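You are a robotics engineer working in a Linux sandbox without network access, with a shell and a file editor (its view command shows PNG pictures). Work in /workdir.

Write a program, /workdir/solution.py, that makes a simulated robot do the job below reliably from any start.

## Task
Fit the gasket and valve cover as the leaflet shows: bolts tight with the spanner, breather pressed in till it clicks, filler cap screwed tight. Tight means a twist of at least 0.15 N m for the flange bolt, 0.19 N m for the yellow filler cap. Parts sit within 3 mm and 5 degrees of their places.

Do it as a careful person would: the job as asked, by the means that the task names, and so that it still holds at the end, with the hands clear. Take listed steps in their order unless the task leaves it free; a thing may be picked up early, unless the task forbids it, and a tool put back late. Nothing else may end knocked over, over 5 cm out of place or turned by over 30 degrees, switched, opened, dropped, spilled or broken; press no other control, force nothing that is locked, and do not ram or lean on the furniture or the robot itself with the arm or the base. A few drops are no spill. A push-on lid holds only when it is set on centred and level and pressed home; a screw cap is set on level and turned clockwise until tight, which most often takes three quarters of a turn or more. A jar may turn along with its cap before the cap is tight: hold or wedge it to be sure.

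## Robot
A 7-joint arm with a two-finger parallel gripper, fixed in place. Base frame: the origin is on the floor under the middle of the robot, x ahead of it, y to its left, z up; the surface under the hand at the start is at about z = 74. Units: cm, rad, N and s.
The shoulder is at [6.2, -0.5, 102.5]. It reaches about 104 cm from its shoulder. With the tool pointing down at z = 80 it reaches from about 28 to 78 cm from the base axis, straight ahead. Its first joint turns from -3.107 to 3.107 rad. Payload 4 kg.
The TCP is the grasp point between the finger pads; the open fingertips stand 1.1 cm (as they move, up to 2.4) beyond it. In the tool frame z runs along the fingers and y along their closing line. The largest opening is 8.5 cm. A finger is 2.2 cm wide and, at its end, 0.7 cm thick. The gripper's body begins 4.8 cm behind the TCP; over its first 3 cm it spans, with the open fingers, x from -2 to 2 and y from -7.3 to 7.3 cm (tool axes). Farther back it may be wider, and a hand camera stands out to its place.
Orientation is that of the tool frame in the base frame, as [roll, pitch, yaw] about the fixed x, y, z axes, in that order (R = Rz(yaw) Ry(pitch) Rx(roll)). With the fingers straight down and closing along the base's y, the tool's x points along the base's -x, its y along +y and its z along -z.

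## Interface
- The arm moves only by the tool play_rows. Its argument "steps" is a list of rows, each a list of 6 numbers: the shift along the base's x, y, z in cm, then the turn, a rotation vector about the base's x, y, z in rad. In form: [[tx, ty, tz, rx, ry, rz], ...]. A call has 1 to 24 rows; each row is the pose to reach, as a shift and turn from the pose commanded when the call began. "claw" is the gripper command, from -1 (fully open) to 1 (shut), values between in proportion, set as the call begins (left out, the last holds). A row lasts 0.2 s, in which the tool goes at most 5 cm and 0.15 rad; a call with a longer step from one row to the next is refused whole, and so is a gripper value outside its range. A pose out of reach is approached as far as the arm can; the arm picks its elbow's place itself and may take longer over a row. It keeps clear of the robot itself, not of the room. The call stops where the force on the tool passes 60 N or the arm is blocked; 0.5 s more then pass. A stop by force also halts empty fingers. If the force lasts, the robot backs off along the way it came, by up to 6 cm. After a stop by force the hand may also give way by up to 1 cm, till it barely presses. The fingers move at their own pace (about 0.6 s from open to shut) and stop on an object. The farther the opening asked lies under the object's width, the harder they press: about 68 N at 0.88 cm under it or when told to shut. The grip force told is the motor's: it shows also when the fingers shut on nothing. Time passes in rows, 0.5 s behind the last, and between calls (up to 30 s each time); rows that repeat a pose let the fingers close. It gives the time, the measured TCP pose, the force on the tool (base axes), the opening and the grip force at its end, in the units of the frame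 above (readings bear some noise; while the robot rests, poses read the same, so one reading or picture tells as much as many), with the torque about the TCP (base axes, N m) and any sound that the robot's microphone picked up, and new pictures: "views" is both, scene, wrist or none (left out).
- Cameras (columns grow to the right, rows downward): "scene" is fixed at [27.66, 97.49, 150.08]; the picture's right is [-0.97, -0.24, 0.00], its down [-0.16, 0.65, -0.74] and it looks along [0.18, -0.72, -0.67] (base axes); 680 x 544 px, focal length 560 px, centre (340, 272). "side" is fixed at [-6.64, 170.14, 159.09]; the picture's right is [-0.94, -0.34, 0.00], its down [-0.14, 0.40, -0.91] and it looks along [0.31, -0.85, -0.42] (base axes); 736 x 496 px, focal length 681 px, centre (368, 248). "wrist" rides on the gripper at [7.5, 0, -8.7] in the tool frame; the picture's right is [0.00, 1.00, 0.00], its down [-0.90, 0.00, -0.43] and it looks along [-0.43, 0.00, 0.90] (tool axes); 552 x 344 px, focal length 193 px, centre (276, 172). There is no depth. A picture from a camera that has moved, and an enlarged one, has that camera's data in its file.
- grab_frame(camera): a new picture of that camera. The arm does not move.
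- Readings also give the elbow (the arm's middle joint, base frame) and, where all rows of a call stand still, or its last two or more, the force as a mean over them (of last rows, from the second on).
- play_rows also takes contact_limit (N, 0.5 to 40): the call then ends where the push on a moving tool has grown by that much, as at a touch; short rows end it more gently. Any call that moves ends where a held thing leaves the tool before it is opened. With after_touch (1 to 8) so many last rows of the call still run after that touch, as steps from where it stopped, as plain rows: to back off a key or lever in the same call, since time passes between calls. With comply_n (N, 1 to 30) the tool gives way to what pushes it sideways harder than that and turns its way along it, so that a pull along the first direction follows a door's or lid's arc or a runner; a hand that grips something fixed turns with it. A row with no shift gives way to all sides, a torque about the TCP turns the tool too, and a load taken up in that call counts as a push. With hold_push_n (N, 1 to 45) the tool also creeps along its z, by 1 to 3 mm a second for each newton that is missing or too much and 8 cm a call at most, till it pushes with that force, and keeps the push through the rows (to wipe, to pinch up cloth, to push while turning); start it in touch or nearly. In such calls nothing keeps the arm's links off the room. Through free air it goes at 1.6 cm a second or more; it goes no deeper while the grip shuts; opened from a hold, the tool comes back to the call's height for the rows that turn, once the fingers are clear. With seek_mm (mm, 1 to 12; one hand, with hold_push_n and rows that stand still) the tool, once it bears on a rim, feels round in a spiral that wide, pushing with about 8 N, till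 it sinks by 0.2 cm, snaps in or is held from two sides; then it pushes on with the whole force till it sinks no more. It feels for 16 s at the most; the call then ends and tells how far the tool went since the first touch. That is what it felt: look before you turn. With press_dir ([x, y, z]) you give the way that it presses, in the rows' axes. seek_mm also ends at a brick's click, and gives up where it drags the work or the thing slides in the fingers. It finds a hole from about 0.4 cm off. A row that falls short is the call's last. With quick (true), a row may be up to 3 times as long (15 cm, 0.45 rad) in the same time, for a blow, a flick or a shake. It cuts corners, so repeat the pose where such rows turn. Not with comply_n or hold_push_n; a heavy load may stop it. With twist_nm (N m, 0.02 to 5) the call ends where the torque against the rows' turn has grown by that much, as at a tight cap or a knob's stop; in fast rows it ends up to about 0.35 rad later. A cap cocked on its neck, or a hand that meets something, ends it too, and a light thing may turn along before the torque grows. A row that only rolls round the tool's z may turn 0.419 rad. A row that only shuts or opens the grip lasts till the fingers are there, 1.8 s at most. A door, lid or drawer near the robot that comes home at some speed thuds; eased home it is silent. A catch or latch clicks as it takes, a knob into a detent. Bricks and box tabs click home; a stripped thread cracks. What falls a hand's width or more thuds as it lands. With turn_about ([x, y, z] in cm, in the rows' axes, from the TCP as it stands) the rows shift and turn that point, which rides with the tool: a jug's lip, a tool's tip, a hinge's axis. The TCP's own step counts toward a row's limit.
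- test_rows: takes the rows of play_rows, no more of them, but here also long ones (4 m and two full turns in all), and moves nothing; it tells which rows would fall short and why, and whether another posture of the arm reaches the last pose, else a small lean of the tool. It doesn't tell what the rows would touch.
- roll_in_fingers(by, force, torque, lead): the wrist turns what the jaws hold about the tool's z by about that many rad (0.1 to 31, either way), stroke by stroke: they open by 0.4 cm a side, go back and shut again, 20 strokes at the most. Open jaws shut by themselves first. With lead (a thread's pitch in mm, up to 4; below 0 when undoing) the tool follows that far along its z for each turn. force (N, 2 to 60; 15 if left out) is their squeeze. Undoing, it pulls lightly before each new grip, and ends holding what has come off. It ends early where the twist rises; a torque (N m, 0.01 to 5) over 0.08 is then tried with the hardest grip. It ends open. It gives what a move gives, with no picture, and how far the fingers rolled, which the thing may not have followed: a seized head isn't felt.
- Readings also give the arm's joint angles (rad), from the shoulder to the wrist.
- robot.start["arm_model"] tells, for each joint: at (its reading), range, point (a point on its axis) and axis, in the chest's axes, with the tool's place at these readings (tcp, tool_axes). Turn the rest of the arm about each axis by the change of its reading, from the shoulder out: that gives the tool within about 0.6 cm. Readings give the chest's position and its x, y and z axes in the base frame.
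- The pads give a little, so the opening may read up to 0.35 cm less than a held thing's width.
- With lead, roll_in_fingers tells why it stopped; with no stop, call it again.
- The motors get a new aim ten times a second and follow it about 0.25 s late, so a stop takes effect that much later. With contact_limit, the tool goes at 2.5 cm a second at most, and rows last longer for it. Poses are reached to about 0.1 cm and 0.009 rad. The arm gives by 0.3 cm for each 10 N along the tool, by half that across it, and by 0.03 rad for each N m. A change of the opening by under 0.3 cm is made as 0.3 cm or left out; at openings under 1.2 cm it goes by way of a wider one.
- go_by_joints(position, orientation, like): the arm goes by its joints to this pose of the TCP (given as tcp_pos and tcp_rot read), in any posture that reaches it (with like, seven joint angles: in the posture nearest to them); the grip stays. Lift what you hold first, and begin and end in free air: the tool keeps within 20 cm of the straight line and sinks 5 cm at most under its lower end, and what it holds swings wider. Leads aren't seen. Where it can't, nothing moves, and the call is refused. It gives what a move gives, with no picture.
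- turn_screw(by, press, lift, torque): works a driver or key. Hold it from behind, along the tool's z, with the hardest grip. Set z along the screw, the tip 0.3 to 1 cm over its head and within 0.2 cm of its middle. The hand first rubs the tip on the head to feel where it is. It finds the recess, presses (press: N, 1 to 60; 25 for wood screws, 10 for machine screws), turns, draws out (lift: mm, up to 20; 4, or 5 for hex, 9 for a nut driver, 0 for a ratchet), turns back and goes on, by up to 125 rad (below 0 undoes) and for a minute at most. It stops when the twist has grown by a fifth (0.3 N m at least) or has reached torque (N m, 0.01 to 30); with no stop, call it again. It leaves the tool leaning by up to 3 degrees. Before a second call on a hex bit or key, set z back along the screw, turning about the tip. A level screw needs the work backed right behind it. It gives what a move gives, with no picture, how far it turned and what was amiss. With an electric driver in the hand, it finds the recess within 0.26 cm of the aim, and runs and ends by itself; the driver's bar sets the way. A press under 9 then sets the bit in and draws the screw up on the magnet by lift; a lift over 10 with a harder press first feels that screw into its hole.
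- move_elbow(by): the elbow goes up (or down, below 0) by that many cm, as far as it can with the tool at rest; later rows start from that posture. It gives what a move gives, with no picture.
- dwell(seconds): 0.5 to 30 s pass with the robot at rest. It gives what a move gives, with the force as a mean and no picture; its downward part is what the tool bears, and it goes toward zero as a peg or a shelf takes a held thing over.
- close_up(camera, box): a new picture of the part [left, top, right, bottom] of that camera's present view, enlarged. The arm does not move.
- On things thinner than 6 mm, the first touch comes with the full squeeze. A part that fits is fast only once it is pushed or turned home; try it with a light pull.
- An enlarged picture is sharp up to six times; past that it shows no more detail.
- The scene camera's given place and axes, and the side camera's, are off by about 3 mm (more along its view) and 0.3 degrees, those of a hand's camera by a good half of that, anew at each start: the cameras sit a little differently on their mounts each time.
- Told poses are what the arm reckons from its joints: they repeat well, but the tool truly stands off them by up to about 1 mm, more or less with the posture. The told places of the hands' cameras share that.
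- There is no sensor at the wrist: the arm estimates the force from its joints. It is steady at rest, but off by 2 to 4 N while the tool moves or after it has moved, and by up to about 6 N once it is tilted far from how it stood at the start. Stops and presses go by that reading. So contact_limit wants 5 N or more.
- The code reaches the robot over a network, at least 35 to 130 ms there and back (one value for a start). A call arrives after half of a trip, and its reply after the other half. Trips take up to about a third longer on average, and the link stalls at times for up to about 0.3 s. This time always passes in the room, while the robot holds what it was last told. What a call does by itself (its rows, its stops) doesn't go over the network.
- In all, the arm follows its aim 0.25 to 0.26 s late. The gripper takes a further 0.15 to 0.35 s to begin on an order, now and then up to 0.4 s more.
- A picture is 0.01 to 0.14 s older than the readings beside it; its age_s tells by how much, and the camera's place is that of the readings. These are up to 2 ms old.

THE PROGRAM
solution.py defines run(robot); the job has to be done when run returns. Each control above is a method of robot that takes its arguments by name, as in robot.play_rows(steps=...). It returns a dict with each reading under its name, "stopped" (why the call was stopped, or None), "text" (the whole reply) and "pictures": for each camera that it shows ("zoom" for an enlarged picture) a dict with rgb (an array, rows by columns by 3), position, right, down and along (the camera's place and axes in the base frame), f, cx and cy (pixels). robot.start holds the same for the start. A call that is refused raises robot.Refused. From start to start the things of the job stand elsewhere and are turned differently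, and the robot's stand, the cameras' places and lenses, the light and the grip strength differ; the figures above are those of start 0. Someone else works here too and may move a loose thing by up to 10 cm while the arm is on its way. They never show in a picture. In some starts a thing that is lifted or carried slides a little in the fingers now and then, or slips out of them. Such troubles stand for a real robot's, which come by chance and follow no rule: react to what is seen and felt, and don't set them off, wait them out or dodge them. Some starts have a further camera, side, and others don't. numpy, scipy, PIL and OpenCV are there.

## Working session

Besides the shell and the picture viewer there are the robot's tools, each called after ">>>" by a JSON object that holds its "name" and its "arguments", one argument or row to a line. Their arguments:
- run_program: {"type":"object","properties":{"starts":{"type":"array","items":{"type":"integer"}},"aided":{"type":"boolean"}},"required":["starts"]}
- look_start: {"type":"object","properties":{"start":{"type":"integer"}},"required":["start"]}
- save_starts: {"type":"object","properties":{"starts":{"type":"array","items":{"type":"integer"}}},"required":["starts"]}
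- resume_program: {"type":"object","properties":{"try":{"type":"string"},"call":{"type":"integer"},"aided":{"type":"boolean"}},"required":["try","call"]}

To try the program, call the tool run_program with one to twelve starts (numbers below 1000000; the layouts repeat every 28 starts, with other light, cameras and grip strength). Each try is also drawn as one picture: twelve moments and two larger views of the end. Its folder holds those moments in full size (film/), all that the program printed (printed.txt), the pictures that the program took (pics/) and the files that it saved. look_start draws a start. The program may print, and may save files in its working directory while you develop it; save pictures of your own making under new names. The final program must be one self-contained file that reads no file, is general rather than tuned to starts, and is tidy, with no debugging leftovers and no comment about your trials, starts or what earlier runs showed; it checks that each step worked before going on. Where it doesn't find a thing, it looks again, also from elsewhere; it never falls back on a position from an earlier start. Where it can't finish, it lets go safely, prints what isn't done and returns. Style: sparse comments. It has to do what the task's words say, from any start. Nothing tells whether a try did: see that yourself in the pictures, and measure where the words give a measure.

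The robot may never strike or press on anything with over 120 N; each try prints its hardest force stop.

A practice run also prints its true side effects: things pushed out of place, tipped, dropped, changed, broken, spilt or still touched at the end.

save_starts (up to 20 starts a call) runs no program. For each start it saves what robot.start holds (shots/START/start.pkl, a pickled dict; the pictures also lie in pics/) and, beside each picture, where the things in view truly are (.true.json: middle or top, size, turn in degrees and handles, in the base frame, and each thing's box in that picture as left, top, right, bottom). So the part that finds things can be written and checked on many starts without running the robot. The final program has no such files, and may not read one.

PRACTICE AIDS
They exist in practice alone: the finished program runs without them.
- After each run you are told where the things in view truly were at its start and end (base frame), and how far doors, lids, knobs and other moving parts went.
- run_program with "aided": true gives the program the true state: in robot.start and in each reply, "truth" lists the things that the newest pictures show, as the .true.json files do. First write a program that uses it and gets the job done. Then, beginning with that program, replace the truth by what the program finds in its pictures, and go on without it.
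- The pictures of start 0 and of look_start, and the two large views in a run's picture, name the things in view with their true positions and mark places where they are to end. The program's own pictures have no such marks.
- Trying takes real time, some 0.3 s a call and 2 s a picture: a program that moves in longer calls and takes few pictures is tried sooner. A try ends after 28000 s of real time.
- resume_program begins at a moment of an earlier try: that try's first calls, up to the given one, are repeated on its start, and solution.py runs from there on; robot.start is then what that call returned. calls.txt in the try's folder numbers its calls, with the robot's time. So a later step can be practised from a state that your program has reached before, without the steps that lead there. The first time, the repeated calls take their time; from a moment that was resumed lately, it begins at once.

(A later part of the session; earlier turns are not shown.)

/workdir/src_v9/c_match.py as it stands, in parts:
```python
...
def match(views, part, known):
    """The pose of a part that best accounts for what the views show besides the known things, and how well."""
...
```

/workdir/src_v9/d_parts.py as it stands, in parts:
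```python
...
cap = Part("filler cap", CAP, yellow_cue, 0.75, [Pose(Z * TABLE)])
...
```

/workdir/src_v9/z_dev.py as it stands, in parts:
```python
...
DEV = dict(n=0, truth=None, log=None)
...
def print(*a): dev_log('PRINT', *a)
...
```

>>> {"name": "run_program", "arguments": {
  "starts": [96,97,98,99,100,101,102,103,104,105,106,107]
}}

```text
start 96: the program ran to its end; ended at 1981 s after 694 calls; force stops 0; side effects: none; picture: runs/043_start96/film.png
truly, at the start (base frame, cm): cork gasket middle [61.0, -15.5, 75.5], turned -90.0 degrees; small valve cover middle [62.6, 52.1, 76.7], turned -99.0 degrees; flange bolt middle [50.7, 13.1, 74.5], turned -162.0 degrees; flange bolt middle [52.0, 33.3, 74.5], turned -174.0 degrees; flange bolt middle [50.7, 4.8, 74.5], turned -19.0 degrees; flange bolt middle [49.3, -15.8, 74.5], turned -107.0 degrees; breather valve middle [39.5, 25.9, 74.9], turned 58.0 degrees; yellow filler cap middle [42.8, 54.8, 75.7], turned -13.0 degrees
truly, at the end (base frame, cm): cork gasket middle [61.9, 15.1, 81.9], turned -90.0 degrees; small valve cover middle [62.0, 15.1, 84.8], turned -90.0 degrees; flange bolt middle [68.4, 9.5, 83.8], turned 94.0 degrees; flange bolt middle [55.6, 24.5, 83.8], turned -32.0 degrees; flange bolt middle [55.6, 5.5, 83.8], turned -71.0 degrees; flange bolt middle [68.4, 20.5, 83.8], turned -90.0 degrees; breather valve middle [62.0, 6.6, 87.3], turned -105.0 degrees; yellow filler cap middle [62.0, 23.3, 87.3], turned 0.0 degrees; combination spanner middle [44.5, -12.0, 75.8], turned -90.0 degrees
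DONE

start 97: the program ran to its end; ended at 1972 s after 701 calls; force stops 0; side effects: none; picture: runs/043_start97/film.png
truly, at the start (base frame, cm): cork gasket middle [56.0, -15.5, 75.5], turned -90.0 degrees; small valve cover middle [58.8, 44.1, 76.7], turned 89.0 degrees; flange bolt middle [47.6, 32.4, 74.5], turned 76.0 degrees; flange bolt middle [41.4, 34.1, 74.7], turned -53.0 degrees; flange bolt middle [45.9, 48.0, 74.5], turned -176.0 degrees; flange bolt middle [43.0, 3.7, 74.5], turned 177.0 degrees; breather valve middle [33.9, 16.1, 74.9], turned 1.0 degrees; yellow filler cap middle [36.6, 42.3, 75.7], turned 74.0 degrees; combination spanner middle [39.5, -12.0, 75.8], turned -90.0 degrees
truly, at the end (base frame, cm): cork gasket middle [57.0, 15.0, 81.9], turned -90.0 degrees; small valve cover middle [56.9, 14.9, 84.8], turned -90.0 degrees; flange bolt middle [63.4, 9.5, 83.8], turned 57.0 degrees; flange bolt middle [50.6, 5.5, 83.8], turned -32.0 degrees; flange bolt middle [50.6, 24.5, 83.8], turned -24.0 degrees; flange bolt middle [63.4, 20.5, 83.8], turned -73.0 degrees; breather valve middle [56.9, 6.4, 87.2], turned -102.0 degrees; yellow filler cap middle [56.9, 23.1, 87.3], turned 60.0 degrees; combination spanner middle [39.5, -12.0, 75.8], turned -90.0 degrees
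DONE 3 the cover is no longer where it was; 6 the bolt has turned in the fingers; 7 the bolt slipped out of the fingers

start 98: the program ran to its end; ended at 2234 s after 845 calls; force stops 0; side effects: none; picture: runs/043_start98/film.png
truly, at the start (base frame, cm): cork gasket middle [28.6, -57.6, 75.5], turned -135.0 degrees; small valve cover middle [74.0, -18.3, 76.7], turned -45.0 degrees; flange bolt middle [63.6, -23.4, 74.5], turned 61.0 degrees; flange bolt middle [37.9, -35.8, 74.9], turned 142.0 degrees; flange bolt middle [53.9, -12.2, 74.7], turned -1.0 degrees; flange bolt middle [36.8, -18.9, 74.5], turned -154.0 degrees; breather valve middle [43.9, -26.4, 74.9], turned -144.0 degrees; yellow filler cap middle [65.4, 4.6, 75.7], turned -63.0 degrees; combination spanner middle [19.4, -43.5, 75.8], turned -135.0 degrees
truly, at the end (base frame, cm): cork gasket middle [50.9, -36.8, 81.9], turned -135.0 degrees; small valve cover middle [50.9, -36.8, 84.8], turned -135.0 degrees; flange bolt middle [51.6, -45.2, 83.8], turned 17.0 degrees; flange bolt middle [39.7, -39.0, 83.8], turned -51.0 degrees; flange bolt middle [59.3, -37.4, 83.8], turned 169.0 degrees; flange bolt middle [53.1, -25.5, 83.8], turned -86.0 degrees; breather valve middle [44.9, -42.9, 87.3], turned -138.0 degrees; yellow filler cap middle [56.7, -31.1, 87.3], turned 0.0 degrees; combination spanner middle [19.6, -43.6, 75.8], turned -135.0 degrees
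DONE 3 the cover slipped out of the fingers; 5 there is no clear way for the arm; 7 the bolt slipped out of the fingers; 11 the spanner's jaws are not seen before the bolt

start 99: the program ran to its end; ended at 2380 s after 916 calls; force stops 0; side effects: none; picture: runs/043_start99/film.png
truly, at the start (base frame, cm): cork gasket middle [65.9, -10.2, 75.5], turned -91.0 degrees; small valve cover middle [69.0, 43.7, 76.7], turned 179.0 degrees; flange bolt middle [48.7, 4.9, 74.5], turned -155.0 degrees; flange bolt middle [42.9, 47.7, 74.5], turned 91.0 degrees; flange bolt middle [53.2, 11.0, 74.5], turned -22.0 degrees; flange bolt middle [49.2, 32.6, 74.5], turned -152.0 degrees; breather valve middle [51.2, 36.8, 75.0], turned -109.0 degrees; yellow filler cap middle [55.1, 20.5, 75.7], turned 13.0 degrees
truly, at the end (base frame, cm): cork gasket middle [67.0, 20.0, 81.9], turned -90.0 degrees; small valve cover middle [67.0, 20.0, 84.8], turned -90.0 degrees; flange bolt middle [60.6, 10.5, 83.8], turned 130.0 degrees; flange bolt middle [60.6, 29.5, 83.8], turned 9.0 degrees; flange bolt middle [73.4, 14.5, 83.8], turned -39.0 degrees; flange bolt middle [73.4, 25.5, 83.8], turned -39.0 degrees; breather valve middle [67.0, 11.5, 87.3], turned -101.0 degrees; yellow filler cap middle [67.0, 28.2, 87.3], turned -150.0 degrees; combination spanner middle [49.5, -7.3, 75.8], turned -90.0 degrees
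DONE 2 the gasket slipped out of the fingers; 5 the bolt slipped out of the fingers; 6 the bolt slipped out of the fingers

start 100: the program ran to its end; ended at 1849 s after 634 calls; force stops 0; side effects: none; picture: runs/043_start100/film.png
truly, at the start (base frame, cm): cork gasket middle [56.0, -25.5, 75.5], turned -90.0 degrees; small valve cover middle [60.2, 42.2, 76.7], turned -88.0 degrees; flange bolt middle [44.9, 24.7, 74.5], turned -122.0 degrees; flange bolt middle [37.4, 20.5, 74.5], turned 66.0 degrees; flange bolt middle [43.9, 17.6, 74.5], turned 121.0 degrees; flange bolt middle [46.8, -9.4, 74.5], turned -175.0 degrees; breather valve middle [53.2, 24.4, 74.9], turned -135.0 degrees; yellow filler cap middle [38.2, 34.0, 75.7], turned -163.0 degrees
truly, at the end (base frame, cm): cork gasket middle [57.0, 4.9, 81.9], turned -90.0 degrees; small valve cover middle [57.0, 5.0, 84.8], turned -90.0 degrees; flange bolt middle [50.6, -4.5, 83.8], turned 24.0 degrees; flange bolt middle [50.6, 14.5, 83.8], turned 9.0 degrees; flange bolt middle [63.4, 10.5, 83.8], turned -98.0 degrees; flange bolt middle [63.4, -0.5, 83.8], turned -121.0 degrees; breather valve middle [57.0, -3.5, 87.2], turned -105.0 degrees; yellow filler cap middle [57.0, 13.2, 87.3], turned 0.0 degrees; combination spanner middle [39.4, -22.1, 75.8], turned -90.0 degrees
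DONE

start 101: the program ran to its end; ended at 1848 s after 632 calls; force stops 0; side effects: none; picture: runs/043_start101/film.png
truly, at the start (base frame, cm): cork gasket middle [61.0, -5.5, 75.5], turned -90.0 degrees; small valve cover middle [58.7, 56.7, 76.7], turned -76.0 degrees; flange bolt middle [75.9, 38.1, 74.5], turned 113.0 degrees; flange bolt middle [49.1, 3.2, 74.5], turned 154.0 degrees; flange bolt middle [51.2, 13.8, 74.5], turned 117.0 degrees; flange bolt middle [41.7, 40.1, 74.5], turned -142.0 degrees; breather valve middle [50.0, 24.6, 74.9], turned -102.0 degrees; yellow filler cap middle [41.4, 53.9, 75.7], turned 1.0 degrees; combination spanner middle [44.5, -2.0, 75.8], turned -90.0 degrees
truly, at the end (base frame, cm): cork gasket middle [62.1, 24.9, 81.9], turned -90.0 degrees; small valve cover middle [62.1, 24.9, 84.8], turned -90.0 degrees; flange bolt middle [68.4, 30.5, 83.8], turned 137.0 degrees; flange bolt middle [55.6, 15.5, 83.8], turned -12.0 degrees; flange bolt middle [68.4, 19.5, 83.8], turned 113.0 degrees; flange bolt middle [55.6, 34.5, 83.8], turned 41.0 degrees; breather valve middle [62.1, 16.4, 87.2], turned -79.0 degrees; yellow filler cap middle [62.0, 33.1, 87.3], turned 29.0 degrees; combination spanner middle [44.6, -2.1, 75.8], turned -90.0 degrees
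DONE 3 the cover slipped out of the fingers

start 102: the program ran to its end; ended at 2100 s after 780 calls; force stops 0; side effects: none; picture: runs/043_start102/film.png
truly, at the start (base frame, cm): cork gasket middle [7.4, -78.8, 75.5], turned -135.0 degrees; small valve cover middle [63.0, -32.7, 76.7], turned -131.0 degrees; flange bolt middle [14.2, -39.7, 74.5], turned -131.0 degrees; flange bolt middle [24.2, -42.8, 74.5], turned 147.0 degrees; flange bolt middle [-0.9, -71.2, 74.5], turned 74.0 degrees; flange bolt middle [4.8, -52.8, 74.5], turned 116.0 degrees; breather valve middle [43.6, -49.1, 74.9], turned 114.0 degrees; yellow filler cap middle [40.4, -34.3, 75.7], turned 85.0 degrees
truly, at the end (base frame, cm): cork gasket middle [29.7, -58.0, 81.9], turned -135.0 degrees; small valve cover middle [29.8, -58.0, 84.8], turned -135.0 degrees; flange bolt middle [18.5, -60.2, 83.8], turned -50.0 degrees; flange bolt middle [30.3, -66.4, 83.8], turned -46.0 degrees; flange bolt middle [38.1, -58.6, 83.8], turned 164.0 degrees; flange bolt middle [31.9, -46.7, 83.8], turned -120.0 degrees; breather valve middle [23.8, -64.0, 87.2], turned 22.0 degrees; yellow filler cap middle [35.6, -52.2, 87.3], turned 0.0 degrees; combination spanner middle [-1.7, -64.8, 75.8], turned -135.0 degrees
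DONE 13 the breather is no longer where it was

start 103: the program ran to its end; ended at 2309 s after 866 calls; force stops 0; side effects: none; picture: runs/043_start103/film.png
truly, at the start (base frame, cm): cork gasket middle [71.0, -25.5, 75.5], turned -90.0 degrees; small valve cover middle [78.6, 43.8, 76.7], turned 52.0 degrees; flange bolt middle [57.3, 29.8, 74.7], turned -45.0 degrees; flange bolt middle [71.5, 23.5, 74.5], turned -54.0 degrees; flange bolt middle [56.4, -7.8, 74.5], turned 147.0 degrees; flange bolt middle [62.5, 0.6, 74.9], turned -171.0 degrees; breather valve middle [55.4, 41.1, 74.9], turned -21.0 degrees; yellow filler cap middle [50.1, 18.0, 75.7], turned 169.0 degrees; combination spanner middle [54.5, -22.0, 75.8], turned -90.0 degrees
truly, at the end (base frame, cm): cork gasket middle [72.1, 5.1, 81.9], turned -90.0 degrees; small valve cover middle [72.1, 5.0, 84.8], turned -90.0 degrees; flange bolt middle [65.6, 14.5, 83.8], turned 85.0 degrees; flange bolt middle [65.6, -4.5, 83.8], turned 44.0 degrees; flange bolt middle [78.4, -0.5, 83.8], turned 80.0 degrees; flange bolt middle [78.4, 10.5, 83.8], turned -94.0 degrees; breather valve middle [72.1, -3.5, 87.2], turned -173.0 degrees; yellow filler cap middle [72.1, 13.2, 87.3], turned 0.0 degrees; combination spanner middle [54.7, -22.1, 75.8], turned -90.0 degrees
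DONE 4 the bolt has turned in the fingers; 7 the bolt is no longer where it was

start 104: the program ran to its end; ended at 1844 s after 644 calls; force stops 0; side effects: none; picture: runs/043_start104/film.png
truly, at the start (base frame, cm): cork gasket middle [56.0, -5.5, 75.5], turned -90.0 degrees; small valve cover middle [56.9, 57.5, 76.7], turned 62.0 degrees; flange bolt middle [44.2, 6.6, 74.5], turned 142.0 degrees; flange bolt middle [35.3, 9.7, 74.5], turned -83.0 degrees; flange bolt middle [45.7, 13.0, 74.5], turned 172.0 degrees; flange bolt middle [44.0, 19.3, 74.5], turned 129.0 degrees; breather valve middle [37.1, 62.9, 74.9], turned -149.0 degrees; yellow filler cap middle [37.8, 54.4, 75.7], turned -161.0 degrees; combination spanner middle [39.5, -2.0, 75.8], turned -90.0 degrees; leaflet middle [79.5, 13.4, 87.3], turned -99.0 degrees
truly, at the end (base frame, cm): cork gasket middle [57.0, 25.0, 81.9], turned -90.0 degrees; small valve cover middle [57.0, 25.0, 84.8], turned -90.0 degrees; flange bolt middle [50.6, 34.5, 83.8], turned 14.0 degrees; flange bolt middle [50.6, 15.5, 83.8], turned 73.0 degrees; flange bolt middle [63.4, 19.5, 83.8], turned 75.0 degrees; flange bolt middle [63.4, 30.5, 83.8], turned 139.0 degrees; breather valve middle [57.0, 16.5, 87.2], turned -90.0 degrees; yellow filler cap middle [57.0, 33.2, 87.3], turned 0.0 degrees; combination spanner middle [39.3, -2.0, 75.8], turned -89.0 degrees
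DONE

start 105: the program ran to its end; ended at 1816 s after 651 calls; force stops 0; side effects: none; picture: runs/043_start105/film.png
truly, at the start (base frame, cm): cork gasket middle [57.6, 28.7, 75.5], turned -45.0 degrees; small valve cover middle [9.7, 79.3, 76.7], turned -37.0 degrees; flange bolt middle [32.8, 70.8, 74.5], turned 154.0 degrees; flange bolt middle [8.3, 59.3, 74.5], turned 144.0 degrees; flange bolt middle [37.8, 31.5, 74.5], turned -55.0 degrees; flange bolt middle [16.8, 52.5, 74.5], turned 131.0 degrees; breather valve middle [19.0, 59.7, 74.9], turned 113.0 degrees; yellow filler cap middle [1.0, 63.5, 75.7], turned 91.0 degrees; combination spanner middle [43.5, 19.4, 75.8], turned -45.0 degrees
truly, at the end (base frame, cm): cork gasket middle [36.7, 50.9, 81.9], turned -45.0 degrees; small valve cover middle [36.7, 50.9, 84.8], turned -45.0 degrees; flange bolt middle [38.9, 39.7, 83.8], turned -7.0 degrees; flange bolt middle [37.4, 59.3, 83.8], turned -26.0 degrees; flange bolt middle [25.5, 53.1, 83.8], turned -2.0 degrees; flange bolt middle [45.2, 51.6, 83.8], turned 70.0 degrees; breather valve middle [42.7, 44.9, 87.2], turned -66.0 degrees; yellow filler cap middle [30.9, 56.7, 87.3], turned -14.0 degrees; combination spanner middle [43.5, 19.4, 75.8], turned -45.0 degrees
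DONE

start 106: the program ran to its end; ended at 2919 s after 1177 calls; force stops 0; side effects: none; picture: runs/043_start106/film.png
truly, at the start (base frame, cm): cork gasket middle [71.0, -25.5, 75.5], turned -90.0 degrees; small valve cover middle [72.1, 34.7, 76.7], turned 84.0 degrees; flange bolt middle [59.5, 21.1, 74.5], turned 179.0 degrees; flange bolt middle [54.7, 15.6, 74.9], turned 110.0 degrees; flange bolt middle [59.6, 12.8, 74.5], turned 178.0 degrees; flange bolt middle [59.7, 0.8, 74.5], turned 138.0 degrees; breather valve middle [48.9, 0.1, 74.9], turned -152.0 degrees; yellow filler cap middle [56.1, 38.5, 75.7], turned -7.0 degrees; combination spanner middle [54.5, -22.0, 75.8], turned -90.0 degrees
truly, at the end (base frame, cm): cork gasket middle [72.0, 5.0, 81.9], turned -90.0 degrees; small valve cover middle [72.0, 5.0, 84.8], turned -90.0 degrees; flange bolt middle [78.4, 10.5, 83.8], turned -112.0 degrees; flange bolt middle [65.6, 14.5, 83.8], turned -82.0 degrees; flange bolt middle [65.6, -4.5, 83.8], turned 79.0 degrees; flange bolt middle [78.4, -0.5, 83.8], turned -115.0 degrees; breather valve middle [72.0, -3.5, 87.2], turned -105.0 degrees; yellow filler cap middle [72.0, 13.2, 87.3], turned 0.0 degrees; combination spanner middle [54.5, -21.9, 75.8], turned 90.0 degrees
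DONE 6 the bolt slipped out of the fingers; 6 the bolt slipped out of the fingers; 12 the spanner slipped out of the fingers; 12 the spanner slipped out of the fingers; 14 the filler cap has turned in the fingers

start 107: the program ran to its end; ended at 1766 s after 625 calls; force stops 0; side effects: none; picture: runs/043_start107/film.png
truly, at the start (base frame, cm): cork gasket middle [66.0, -20.5, 75.5], turned -90.0 degrees; small valve cover middle [70.9, 41.1, 76.7], turned 117.0 degrees; flange bolt middle [44.2, 5.1, 74.5], turned -174.0 degrees; flange bolt middle [51.1, -3.6, 74.5], turned -127.0 degrees; flange bolt middle [50.9, 40.4, 74.5], turned -168.0 degrees; flange bolt middle [54.7, -9.8, 74.5], turned -153.0 degrees; breather valve middle [54.3, 26.2, 74.9], turned 94.0 degrees; yellow filler cap middle [49.6, 48.2, 75.7], turned -175.0 degrees; combination spanner middle [49.5, -17.0, 75.8], turned -90.0 degrees
truly, at the end (base frame, cm): cork gasket middle [66.9, 10.0, 81.9], turned -90.0 degrees; small valve cover middle [67.0, 10.1, 84.8], turned -90.0 degrees; flange bolt middle [73.4, 4.5, 83.8], turned 49.0 degrees; flange bolt middle [60.6, 19.5, 83.8], turned -2.0 degrees; flange bolt middle [60.6, 0.5, 83.8], turned 165.0 degrees; flange bolt middle [73.4, 15.5, 83.8], turned -44.0 degrees; breather valve middle [67.0, 1.6, 87.2], turned -105.0 degrees; yellow filler cap middle [67.0, 18.3, 87.3], turned 0.0 degrees; combination spanner middle [49.4, -16.9, 75.8], turned -89.0 degrees
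DONE
```

```bash
cd /workdir; rm -rf src_v9; cp -r src src_v9; cat > dev/sum.py <<'E'
import re,glob,sys
for f in sorted(glob.glob('/workdir/runs/%03d_*/log.txt'%int(sys.argv[1])),key=lambda x:int(x.split('start')[1].split('/')[0])):
    L=open(f).read().split('\n');step=None;tw={};cap=None;pr=[];n={}
    for l in L:
        if l.startswith('MARK'): step=re.match(r'\d*',l.split()[1]).group() or step
        if l.startswith('# stroke'): tw[step]=eval(l[l.rindex('['):])[-1];n[step]=n.get(step,0)+1
        if l.startswith('# wound'): cap=(cap or [0,0]);cap=[cap[0]+float(l.split()[2]),float(l.split()[3])]
        if l.startswith('# pressed'): pr.append('click' if 'snap' in l else 'none')
    t='\n'.join(L)
    print(f.split('/')[-2][9:],list(tw.values()),list(n.values()),'cap',cap and (round(cap[0]/6.28,2),cap[1]),pr,*[k+str(t.count('# '+k)) for k in ('BINDS','SEEK','rake','nudge','felt','aside') if '# '+k in t],re.findall(r'cpu (\d+)',t)[-1])
E
python3 dev/sum.py 43; for r in 98 97 103; do grep -B7 -E "TROUBLE.*(clear way|jaws are|has turned)" runs/043_start$r/log.txt | grep -v "^PRINT\|^PIC" | cut -c1-200; echo; done
```

```text
96 [0.59, 0.71, 0.68, 0.95] [3, 3, 3, 3] cap (1.5, 0.7) ['click'] aside4 86
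97 [0.62, 0.6, 0.87, 0.71] [3, 3, 2, 3] cap (1.5, 0.71) ['click'] aside2 119
98 [0.64, 0.77, 0.76, 0.54] [3, 2, 3, 3] cap (1.5, 0.7) ['click'] felt1 aside4 121
99 [0.74, 0.79, 0.7, 0.75] [3, 3, 3, 3] cap (1.5, 0.6) ['none', 'click'] aside4 111
100 [0.76, 0.61, 0.75, 0.58] [3, 3, 3, 3] cap (1.5, 0.81) ['click'] aside1 76
101 [0.74, 0.8, 0.83, 0.67] [3, 2, 2, 2] cap (1.5, 0.72) ['click'] aside1 104
102 [0.61, 0.48, 0.7, 0.61] [3, 2, 3, 3] cap (1.5, 0.95) ['click'] felt1 aside3 93
103 [1.0, 0.86, 0.52, 0.74] [3, 3, 2, 4] cap (1.5, 0.98) ['click'] aside1 98
104 [0.81, 1.06, 0.65, 0.87] [3, 2, 3, 3] cap (1.5, 0.95) ['click'] aside2 88
105 [0.69, 0.91, 0.9, 0.82] [3, 3, 3, 3] cap (1.54, 0.65) ['click'] aside1 82
106 [0.65, 0.62, 0.56, 1.14] [3, 3, 3, 9] cap (1.5, 0.68) ['click'] BINDS6 aside7 140
107 [0.83, 0.76, 0.63, 0.99] [2, 3, 3, 3] cap (1.5, 0.91) ['click'] aside1 79
# measure bolt 2 0.95 0.0 bol?
# rest 1.02 True bol?
196 550.1 play {'claw': 0.38} [30.18, -34.58, 83.87] [-2.641, -0.122, -0.909] F [0.7, -2.9, -1.3] T [0.55, -0.02, 0.1] o 2.64 0.1  ['mean force: [0.87, -2.92, -1.39]'] grip/grasp q [-1.33, 0.623, -0.0
197 552.7 play {'contact_limit': 25} [30.19, -34.58, 87.93] [-2.641, -0.124, -0.909] F [0.1, -1.2, -0.6] T [0.18, -0.15, 0.01] o 2.64 0.0   go/go q [-1.312, 0.541, 0.017, 1.883, -0.653, 0.941, 0.904]
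198 555.4 play {'contact_limit': 25} [30.18, -34.53, 91.9] [-2.641, -0.124, -0.909] F [0.4, -2.8, -1.8] T [0.46, -0.21, 0.09] o 2.64 0.1   go/go q [-1.3, 0.469, 0.035, 1.84, -0.614, 1.038, 0.829]
199 558.1 play {'contact_limit': 25} [30.18, -34.54, 95.89] [-2.641, -0.124, -0.909] F [0.8, -1.8, -1.5] T [0.35, -0.02, 0.07] o 2.64 0.1   go/go q [-1.29, 0.408, 0.049, 1.784, -0.583, 1.14, 0.759]
# TROUBLE put in bolt 2 there is no clear way for the arm
--
# follow <[0.17, -0.03, -0.11] [0.0, 1.0, -0.2]> spa?
# sight 0.66
# sight 0.72
# follow <[-0.01, 0.01, -0.0] [0.0, 0.0, 0.1]> spa?
# TROUBLE tighten bolt 4 the spanner's jaws are not seen before the bolt

# follow <[0.05, -0.01, 0.03] [1.0, -4.4, -0.0]> bol?
252 862.0 play {} [49.59, 3.81, 91.3] [-3.129, -1.552, 1.054] F [1.9, 2.3, 2.4] T [-0.19, 0.12, 0.47] o 1.33 81.3   go/go q [-0.71, 1.054, -0.035, 2.077, 1.761, -1.525, -0.017]
# follow <[-0.06, 0.01, -0.03] [0.0, 4.4, 0.1]> bol?
# sight 0.83
# follow <[0.06, -0.0, 0.04] [0.2, -4.5, 0.0]> bol?
# TROUBLE put in bolt 3 the bolt has turned in the fingers

129 256.2 go_b {} [64.57, 13.44, 96.46] [3.037, -1.436, 0.911] F [0.5, 1.2, 2.2] T [0.0, 0.04, 0.17] o 1.36 61.7   swing/go q [-0.25, 0.822, -0.026, 2.075, 1.084, -1.302, -0.194]
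130 257.3 play {} [64.59, 13.41, 91.44] [3.04, -1.437, 0.907] F [0.5, 1.9, 1.7] T [-0.15, 0.13, 0.19] o 1.33 61.9   go/go q [-0.255, 0.956, -0.03, 2.058, 1.063, -1.353, -0.087]
# follow <[0.02, -0.02, 0.05] [0.1, 0.3, 0.9]> bol?
# sight 0.99
# follow <[0.01, 0.02, 0.01] [-4.3, -5.7, -0.4]> bol?
# TROUBLE put in bolt 1 the bolt has turned in the fingers
```

View /workdir/runs/043_start106/film.png

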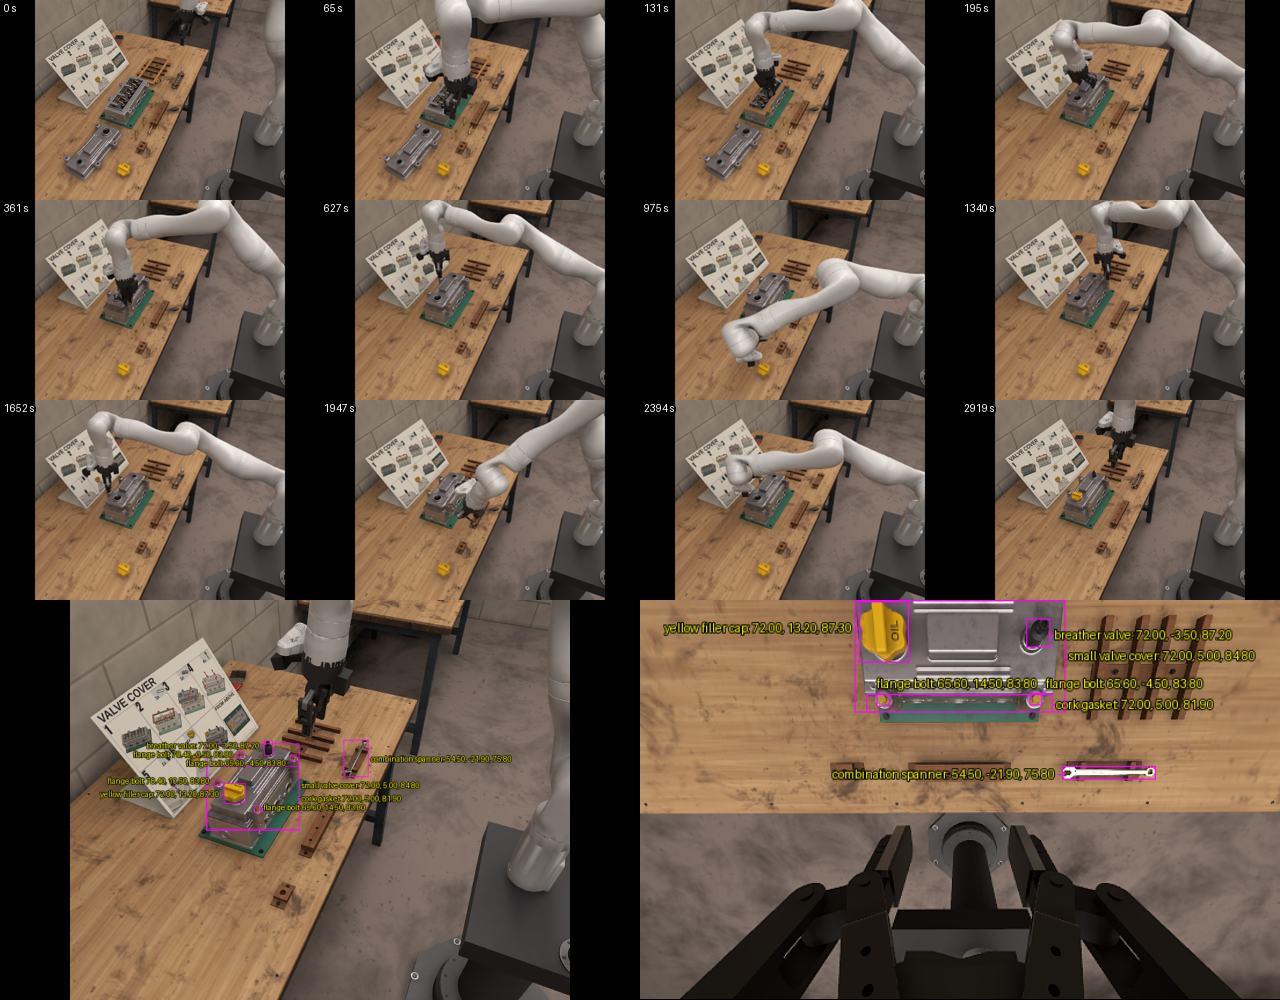

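```bash
cd /workdir && ls && cat build.sh && wc -l src/*.py && grep -c "# DEV" src/*.py
```

```text
build.sh
dev
exp
pics
runs
shots
solution.py
src
src_old
src_v2
src_v3
src_v4
src_v5
src_v6
src_v7
src_v8
src_v9
start0
#!/bin/bash
# build.sh exp.py [run_dir_prefix mark]
cd /workdir
cat $(ls src/[a-y]_*.py) src/z_dev.py $1 > solution.py
if [ -n "$2" ]; then d=$(ls -d runs/$2* | head -1); echo "STATE = $(cat $d/state_$3.txt)" >> solution.py; echo $d $(grep "MARK $3 " $d/log.txt); fi
python3 -c "exec(open('/workdir/solution.py').read())" && date
   114 src/a_base.py
   352 src/b_arm.py
   200 src/c_fit.py
   203 src/c_match.py
   209 src/d_parts.py
   130 src/e_see.py
   221 src/f_bench.py
   191 src/g_holds.py
   383 src/h_hand.py
   537 src/i_job.py
   114 src/z_dev.py
  2654 total
src/a_base.py:0
src/b_arm.py:2
src/c_fit.py:1
src/c_match.py:1
src/d_parts.py:0
src/e_see.py:1
src/f_bench.py:9
src/g_holds.py:0
src/h_hand.py:12
src/i_job.py:35
src/z_dev.py:1
```

```bash
cd /workdir && cat src/h_hand.py
```

```text
# ---------------------------------------------------------------- taking and setting down

LIFTING_REACH = 82


def cloud(points, spacing, radius, margin=0.0):
    """Spheres that fill the box round points, widened by margin."""
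    low, high = points.min(0) - margin * (X + Y), points.max(0) + margin * (X + Y)
    return balls(*[np.linspace(a, b, int(np.ceil((b - a) / spacing)) + 1) for a, b in zip(low, high)], radius)


def opened(width, room=1.4):
    return width, min(width + room, FULLY_OPEN)


def towards(goals, room=1.4, rise=HOVER):
    """What it costs a hold to bring its part to one of the goals and to open there by room."""
    def onward(hold, obstacles):
        way = easiest(goals, hold.held, obstacles, opened(hold.width, room), rise=rise)
        return way and way[0]

    return onward


def remembered(onward):
    memo = {}

    def cost(hold, obstacles):
        key = tuple(np.round(hold.held(np.eye(3)).ravel(), 1))
        if key not in memo:
            memo[key] = onward(hold, obstacles)
        return memo[key]

    return cost


def laid(part, places, held, width):
    """The places, tipped as far as the hand's lean demands and raised till part and fingers are clear."""
    result = []
    for place in places:
        floor, fingers = place(part.shape.points)[:, 2].min(), (place * held.inv()).R[:, 2]
        excess = np.arccos(np.clip(-fingers[2], -1, 1)) - 0.87
        if excess > (1.5 if part.size < 10 else 1.1 if part is gasket else 0.4 * part.round):
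            continue
        place = place.turned(unit(np.cross(Z, fingers)) * excess) if excess > 0 else place
        tips = carried(place * held.inv(), np.vstack([hand_spheres(round(w, 1)) for w in opened(width)]))
        rise = max(floor - place(part.shape.points)[:, 2].min(), TABLE + 0.06 - (tips[:, 2] - tips[:, 3]).min())
        result.append(place.shifted(rise * Z))
    return result


def slides(part, thing, shift, obstacles, margin=0.0):
    """Whether a part can slide along the bench by shift without running into anything."""
    gaps = [obstacles.gaps(carried(thing.shifted(t * shift), part.specks), first=1).min() for t in np.linspace(0, 1, 16)]
    return min(gaps) > min(gaps[0], margin) - 0.15


class Hand:
    def __init__(self, arm, bench):
        self.arm, self.bench = arm, bench
        self.part = self.width = self.held = self.gripped = self.planned = self.likeness = self.origin = None
        self.blocked, self.misses = [], 0

    @property
    def thing(self):
        return self.arm.pose * self.held

    def holds(self, part, thing):
        """The part's holds, but for those that have just failed."""
        marks = 5 * np.eye(3)
        return [hold for hold in HOLDS[part]
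                if all(np.abs(thing(hold.tool(marks)) - tool(marks)).max() > 0.7 for tool in self.blocked)]

    def locate(self, part, guess=None):
        """Where a loose part lies. It is shifted first if it lies so that it cannot be made out or gripped."""
        bench = self.bench
        try:
            thing = bench.locate(part, guess)
        except Askew:
            thing = bench.loose[stick][0]
            bench.lost[part] = (self.move_aside(stick, thing) or self.free(stick, thing)).p
            raise
        return thing if self.misses < 3 else bench.locate(part, self.free(part, thing))

    def take(self, part, onward):
        """Picks up a part in a hold that onward accepts, first moving it to a better place if need be."""
        bench, onward = self.bench, remembered(onward)

        def direct(thing, obstacles, count=None):
            holds = (h for h in self.holds(part, thing) if h.direct and not (count and onward(h, obstacles) is None))
            return choose_hold(islice(holds, count), thing, obstacles, onward)

        def effort(thing):
            obstacles = bench.obstacles(thing)
            choice = direct(thing, obstacles)
            return choice[0] if choice else 51 - within_grasp(HOLDS[part], thing, obstacles)

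        thing = None if part in bench.lost else min(bench.loose[part], key=effort, default=None)
        for _ in range(5):
            thing = self.locate(part, thing)
            choice = direct(thing, bench.obstacles(thing))
            if choice:
                return self.grasp(part, thing, *choice[1:])
            suits = partial(direct, count=12)
            if upturned(part, thing):
                suits = partial(within_grasp, [h for h in HOLDS[part] if not h.direct and h.tool.R[2, 2] < -0.65])
            thing = self.move_aside(part, thing, suits) or self.free(part, thing)
        raise Trouble("the %s cannot be taken as it is needed" % part.name)

    def free_places(self, part, thing, obstacles):
        """Places to lay a part that now lies as thing, nearest first. An upturned cover is righted by way of its edge."""
        top, middle = self.bench.top, part.shape.middle
        rests = [Pose(R=rot(Y * s * np.pi / 2)) for s in (-1, 1)] if upturned(part, thing) else part.rests[:1]
        rests = [rest.shifted(-rest(middle) * (X + Y)) for rest in rests]
        if part in HOMES:
            for home in HOMES[part]:
                yield from part.twins(top * home * rests[0].shifted(-TABLE * Z))
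            return
        rests = [rest.shifted(Z * (TABLE - rest(part.shape.points)[:, 2].min())) for rest in rests]
        footprint = cloud(rests[0](part.shape.points) * (X + Y) + Z * (TABLE + 0.4), 1.0, 0.3, 1.2 if part.large else 3.5)
        spots = [top([x, y, -TABLE]) for x in range(-16, 9, 3) for y in range(-50, 51, 3)]
        spots.sort(key=lambda p: np.linalg.norm((p - thing.p)[:2]) + 2 * abs(stretch(p) - 54))
        for p in spots:
            if obstacles.gaps(np.r_[p + Z * (TABLE + 7.1), 7.0][None]) > 0:
                for yaw in np.arange(12) * np.pi / 6:
                    if obstacles.gaps(carried(flat(p, yaw), footprint)).min() > 0:
                        yield from (flat(p, yaw) * rest for rest in rests)

    def move_aside(self, part, thing, suits=lambda *_: True):
        """Lays a part down in a free place that suits; returns where, or None if it cannot be reached."""
        obstacles = self.bench.obstacles(thing)
        places = list(islice((p for p in self.free_places(part, thing, obstacles) if suits(p, obstacles)), 24))
        onward = remembered(lambda hold, _: towards(laid(part, places, hold.held, hold.width))(hold, obstacles))
        choose = partial(choose_hold, self.holds(part, thing), thing, obstacles, onward)
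        choice = choose() or choose(clearance=-0.12)
        say('aside', part.name, len(places), bool(choice), (self.bench.top.inv() * thing).p)  # DEV
        if not choice:
            return None
        self.grasp(part, thing, *choice[1:])
        return self.put_down(places)

    def free(self, part, thing):
        """Draws a part that cannot be gripped into the open, or moves a neighbour away; returns where it then lies."""
        bench, spheres = self.bench, carried(thing, part.specks)
        dev_mark(DEV['job'], 'stuck')  # DEV
        near = [(other, pose) for other in PARTS for pose in bench.loose[other]
                if pose is not thing and Boxes(other.boxes(pose)).gaps(spheres).min() < 3]
        drags = list(self.drags(part, thing))
        enough = (drag for drag in sorted(drags, key=lambda drag: round(abs(np.linalg.norm(drag[0]) - 7)))
                  if within_grasp(HOLDS[part], thing.shifted(drag[0]), bench.obstacles(thing)))
        for drag in islice(enough, 1):
            return self.drag(part, thing, *drag)
        if any(self.move_aside(other, bench.locate(other, pose)) for other, pose in near):
            return thing
        if not drags:
            raise Trouble("the %s cannot be reached" % part.name)
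        return self.drag(part, thing, *drags[0])

    def drags(self, part, thing):
        """The ways to draw a part towards open bench, best first, as (shift, tool pose, posture above it)."""
        obstacles, middle = self.bench.obstacles(thing), thing(part.shape.middle)
        outwards = unit(next(self.free_places(part, thing, obstacles)).p - middle)

        def merit(shift):
            room = obstacles.gaps(carried(thing.shifted(shift), part.specks), first=1)
            return np.minimum(room, 6).mean() + 0.3 * shift @ outwards - max(stretch(middle + shift) - 64, 0)

        def clear(shift):
            edge = [self.bench.top.inv()(p)[0] for p in (middle, middle + shift)]
            return edge[1] > min(edge[0], -21) and slides(part, thing, shift, obstacles)

        spots = thing(part.skin[part.normals @ thing.R[2] > 0.8])
        spots = spots[np.linalg.norm(spots - middle, axis=1).argsort()][::len(spots) // 4 + 1]
        starts = [pose for pose in touches(spots) if ease(pose, obstacles, (0,), clearance=-0.3)]
        starts = starts[:15] + starts[15::len(starts) // 25 + 1]
        shifts = (d * heading(k * np.pi / 12) for d in (2.5, 5, 10, 15) if d < part.size + 2 for k in range(24))
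        for shift in sorted(filter(clear, shifts), key=merit, reverse=True):
            for pose in (start.shifted(-0.5 * unit(shift) * part.round) for start in starts):
                if all(ease(pose.shifted(t * shift), obstacles, (0,), clearance=-0.5) for t in (1, 0.67, 0.33, 0)):
                    yield shift, pose, ease(pose, obstacles, (0,), clearance=-0.5)[1]
                    break

    def drag(self, part, thing, shift, pose, q):
        """Slides a part along under the shut fingertips; returns where to."""
        arm, loose = self.arm, self.bench.loose[part]
        say('rake', part.name, shift, pose.R[:, 2])  # DEV
        arm.grip(0)
        self.bench.go(pose.shifted(HOVER * way_out(pose)), q)
        arm.line(pose.shifted(0.7 * Z), contact_limit=10)
        arm.shift(-1.7 * Z, step=0.15, contact_limit=6)
        last()  # DEV
        arm.shift(shift, step=0.22, hold_push_n=8, press_dir=[0, 0, -1], contact_limit=25)
        last()  # DEV
        arm.shift(HOVER * way_out(pose), contact_limit=25)
        arm.grip(3)
        loose.remove(thing)
        loose.append(thing.shifted(shift))
        self.misses = 0
        return loose[-1]

    def confirm(self, part, thing):
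        """A last look at a part from just above it; returns its pose as seen from there."""
        fit = Fit(self.bench.pictures(part, thing), part.shape.moved(Pose(R=thing.R)), Pose(thing.p), FLAT_FREEDOM, 0.4)
        now = fit.pose * Pose(R=thing.R)
        say('hover', thing.inv() * now, fit.quality)  # DEV
        if fit.quality < 0.3 or part.apart(now, thing) > (0.8 if part.large else 0.45):
            raise Trouble("the %s is no longer where it was" % part.name)
        return Pose(now.p, thing.R) if part.round and abs(thing.R[2, 0]) > 0.8 else now

    def grasp(self, part, thing, hold, q):
        arm, bench, up = self.arm, self.bench, HOVER * way_out(thing * hold.tool)
        self.blocked.append(thing * hold.tool)
        arm.grip(hold.gape)
        bench.go((thing * hold.tool).shifted(up), q)
        say('grasp', part.name, HOLDS[part].index(hold), hold.cost, hold.gape, hold.tool)  # DEV
        now = thing if part is stick or upturned(part, thing) else self.confirm(part, thing)
        goal = now * hold.tool
        arm.settle(goal, contact_limit=10)
        if np.linalg.norm(arm.pose.p - goal.p) < 0.25:
            spare = arm.pose(Z * fingertip(hold.width))[2] - TABLE
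            if part in (gasket, spanner) and spare < 0.25:
                arm.shift(-(spare + 0.05) * Z)
            arm.grip(hold.width - 0.35 if part is gasket else 0)
        if abs(arm.opening - hold.width) > (0.5 if part is stick else 0.3):
            last()  # DEV
            self.misses += 1
            arm.grip(hold.gape)
            arm.shift(up)
            raise Trouble("the %s was not gripped" % part.name)
        bench.loose[part].remove(thing)
        self.part, self.width, self.origin, arm.dropped = part, arm.opening, now, False
        self.blocked, self.misses = [], 0
        self.held = self.gripped = hold.held.shifted(arm.pose.inv()(goal.p) * (X + Z))
        self.planned = hold.held
        self.likeness = None if part.large or part is stick else Likeness(self.picture(), part.shape.placed(self.thing))
        if part is cover and stretch(goal.p) > LIFTING_REACH:
            goal = self.draw_in()
        caught = arm.lift(goal.shifted(up), step=0.8, contact_limit=25)
        self.check()
        if caught:
            arm.line(goal, contact_limit=25)
            self.release(hold.gape, up)
            self.blocked.append(goal)
            raise Trouble("the %s does not come free" % part.name)

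    def draw_in(self):
        """Slides the gripped part nearer, to where the shoulder can lift it; returns the tool's pose there."""
        arm, obstacles = self.arm, self.bench.obstacles()
        shifts = [d * heading(bearing(SHOULDER - arm.aim.p) + a) for d in range(2, 15, 2) for a in np.arange(-5, 6) * 0.2]
        for shift in sorted(shifts, key=lambda s: max(stretch(arm.aim.p + s), LIFTING_REACH - 3) + 0.1 * np.linalg.norm(s)):
            way = between(arm.aim, arm.aim.shifted(shift), 4)
            if (slides(self.part, self.thing, shift, obstacles, 1.0) and follow(arm.q, way) is not None
                    and all(ease(pose, obstacles, (self.width,)) for pose in way)):
                say('draw in', shift)  # DEV
                arm.shift(shift + 0.1 * Z, step=0.5, contact_limit=20)
                last()  # DEV
                break
        return arm.aim

    def check(self):
        arm, part = self.arm, self.part
        if arm.dropped or arm.opening < 0.15:
            self.part, self.bench.lost[part] = None, self.thing(part.shape.middle)
            raise Trouble("the %s slipped out of the fingers" % part.name)
        if abs(arm.opening - self.width) > 0.35:
            self.width = arm.opening
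            raise Trouble("the %s has shifted in the fingers" % part.name)

    def picture(self):
        return self.arm.snap((self.arm.pose * self.gripped)(self.part.shape.points), margin=1.2)

    def follow(self, held):
        """Takes note of where the part now sits in the hand; plans are made anew only after a real slide."""
        say('follow', self.held.inv() * held, dev_err(self.part, self.arm.pose * held, self.arm.pose))  # DEV
        self.held = held * Pose(R=rot(X * rotvec(held.R.T @ self.held.R) * self.part.round))
        change = self.planned * self.held.inv()
        if np.linalg.norm(change.p) > 0.4 or np.linalg.norm(rotvec(change.R)) > 0.06:
            self.planned = held

    def sight(self, views, pitches=(0,)):
        """Fits the held part, which can slide and pitch between the pads; returns whether it was seen well."""
        pads = Pose(Z * (fingertip(self.arm.opening) - 0.5))
        shape, freedom, reach, needed = self.part.shape, (0.6, 0.04, 0.4, 0.02, 0.2, 0.02), 0.6, 0.4
        if self.part is spanner:
            shape, freedom, reach, needed = Shape(JAWS, any_edge), (0.4, 0.03, 0.04, 0.01, 0.1, 0.01), 0.3, 0.7
            pads.R = self.held.R
        if self.part is bolt:
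            pads, freedom, reach, needed = Pose(self.held.p, self.arm.mount.R), (0.03, 0.1, 0, 0.1, 0.1, 0.1), 0.4, 0.5
        fit = max((Fit(views, shape.moved(pads.inv() * self.held), self.arm.pose * pads * Pose(R=rot(Y * pitch)),
                       freedom, reach) for pitch in pitches), key=lambda f: f.quality)
        say('sight', fit.quality)  # DEV
        if fit.quality > needed:
            self.follow(self.arm.pose.inv() * fit.pose * pads.inv() * self.held)
        return fit.quality > needed

    def watch(self):
        """Follows any slide of the part in the fingers; returns whether its place there is known."""
        self.check()
        if self.part.large:
            return (self.sight(self.bench.pictures(self.part, self.thing))
                    or self.sight([self.arm.snap(self.thing.p, margin=999)], np.arange(-15, 16) * 0.06))
        if self.likeness and not (self.part is spanner and self.sight([self.arm.snap(self.thing.p, margin=2.2)])):
            view = self.picture()
            self.follow(self.likeness.slide(view) * self.gripped)
            if self.part is bolt:
                self.sight([view])
        return True

    def carry(self, goals, room=1.4, rise=HOVER):
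        """Brings the part over the goal that is easiest to reach, and returns that goal."""
        for _ in range(4):
            planned = self.planned
            goal = self.hover(goals, room, rise)
            if not self.watch():
                break
            if self.planned is planned:
                return goal
        raise Trouble("the %s has turned in the fingers" % self.part.name)

    def hover(self, goals, room=1.4, rise=HOVER):
        way = easiest(goals, self.planned, self.bench.obstacles(), opened(self.width, room), rise=rise, clearance=-0.05)
        if not way:
            raise Trouble("the %s cannot be brought to its place" % self.part.name)
        _, goal, q = way
        tool, load = goal * self.planned.inv(), carried(self.held, cloud(self.part.shape.points, 3.0, 0.1))
        try:
            self.bench.go(tool.shifted(rise * way_out(tool)), q, load)
        finally:
            self.check()
        return goal

    def steer(self, goal, point=ORIGIN):
        """Brings the part to goal, most exactly at its point."""
        stop = self.arm.settle(goal * self.held.inv(), self.held(point), contact_limit=10)
        self.check()
        return stop

    def lower(self, goal, force, beyond=0.4):
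        """Lowers the part until it bears on something; returns how far above goal that is."""
        for _ in range(2):
            before = self.thing.p[2] - goal.p[2]
            self.arm.shift(-(before + beyond) * Z, step=0.15, contact_limit=force)
            self.check()
            left = self.thing.p[2] - goal.p[2]
            if left < 0.3:
                break
        return left

    def release(self, width, away=HOVER * Z):
        """Lets go and draws back; returns where the part was left."""
        part, thing, self.part = self.part, self.part.plain(self.thing), None
        self.bench.loose[part].append(thing)
        self.arm.grip(min(width, FULLY_OPEN))
        self.arm.shift(away, step=0.8, contact_limit=25)
        return thing

    def put_down(self, places):
        for _ in range(3):
            planned = self.planned
            goal = self.hover(laid(self.part, places, planned, self.width))
            self.watch()
            if self.planned is planned:
                break
        self.steer(goal.shifted(0.7 * Z))
        self.lower(goal, 8, beyond=0.15)
        return self.release(self.width + 1.4)

    def let_go(self):
        """Gets clear after a mishap, laying down whatever is still held."""
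        arm = self.arm
        if self.part is None and arm.reply["finger_force"] > 5:
            arm.grip(min(arm.opening + 1.2, FULLY_OPEN))
        arm.shift(3 * Z, contact_limit=25)
        for _ in range(2):
            if self.part:
                with suppress(Trouble):
                    self.watch()
                    self.put_down(list(islice(self.free_places(self.part, self.origin, self.bench.obstacles()), 60)))
        if self.part:
            arm.shift((TABLE - self.thing.p[2]) * Z, step=0.4, contact_limit=25 if self.part is cover else 8)
            self.release(self.width + 1.4)
```

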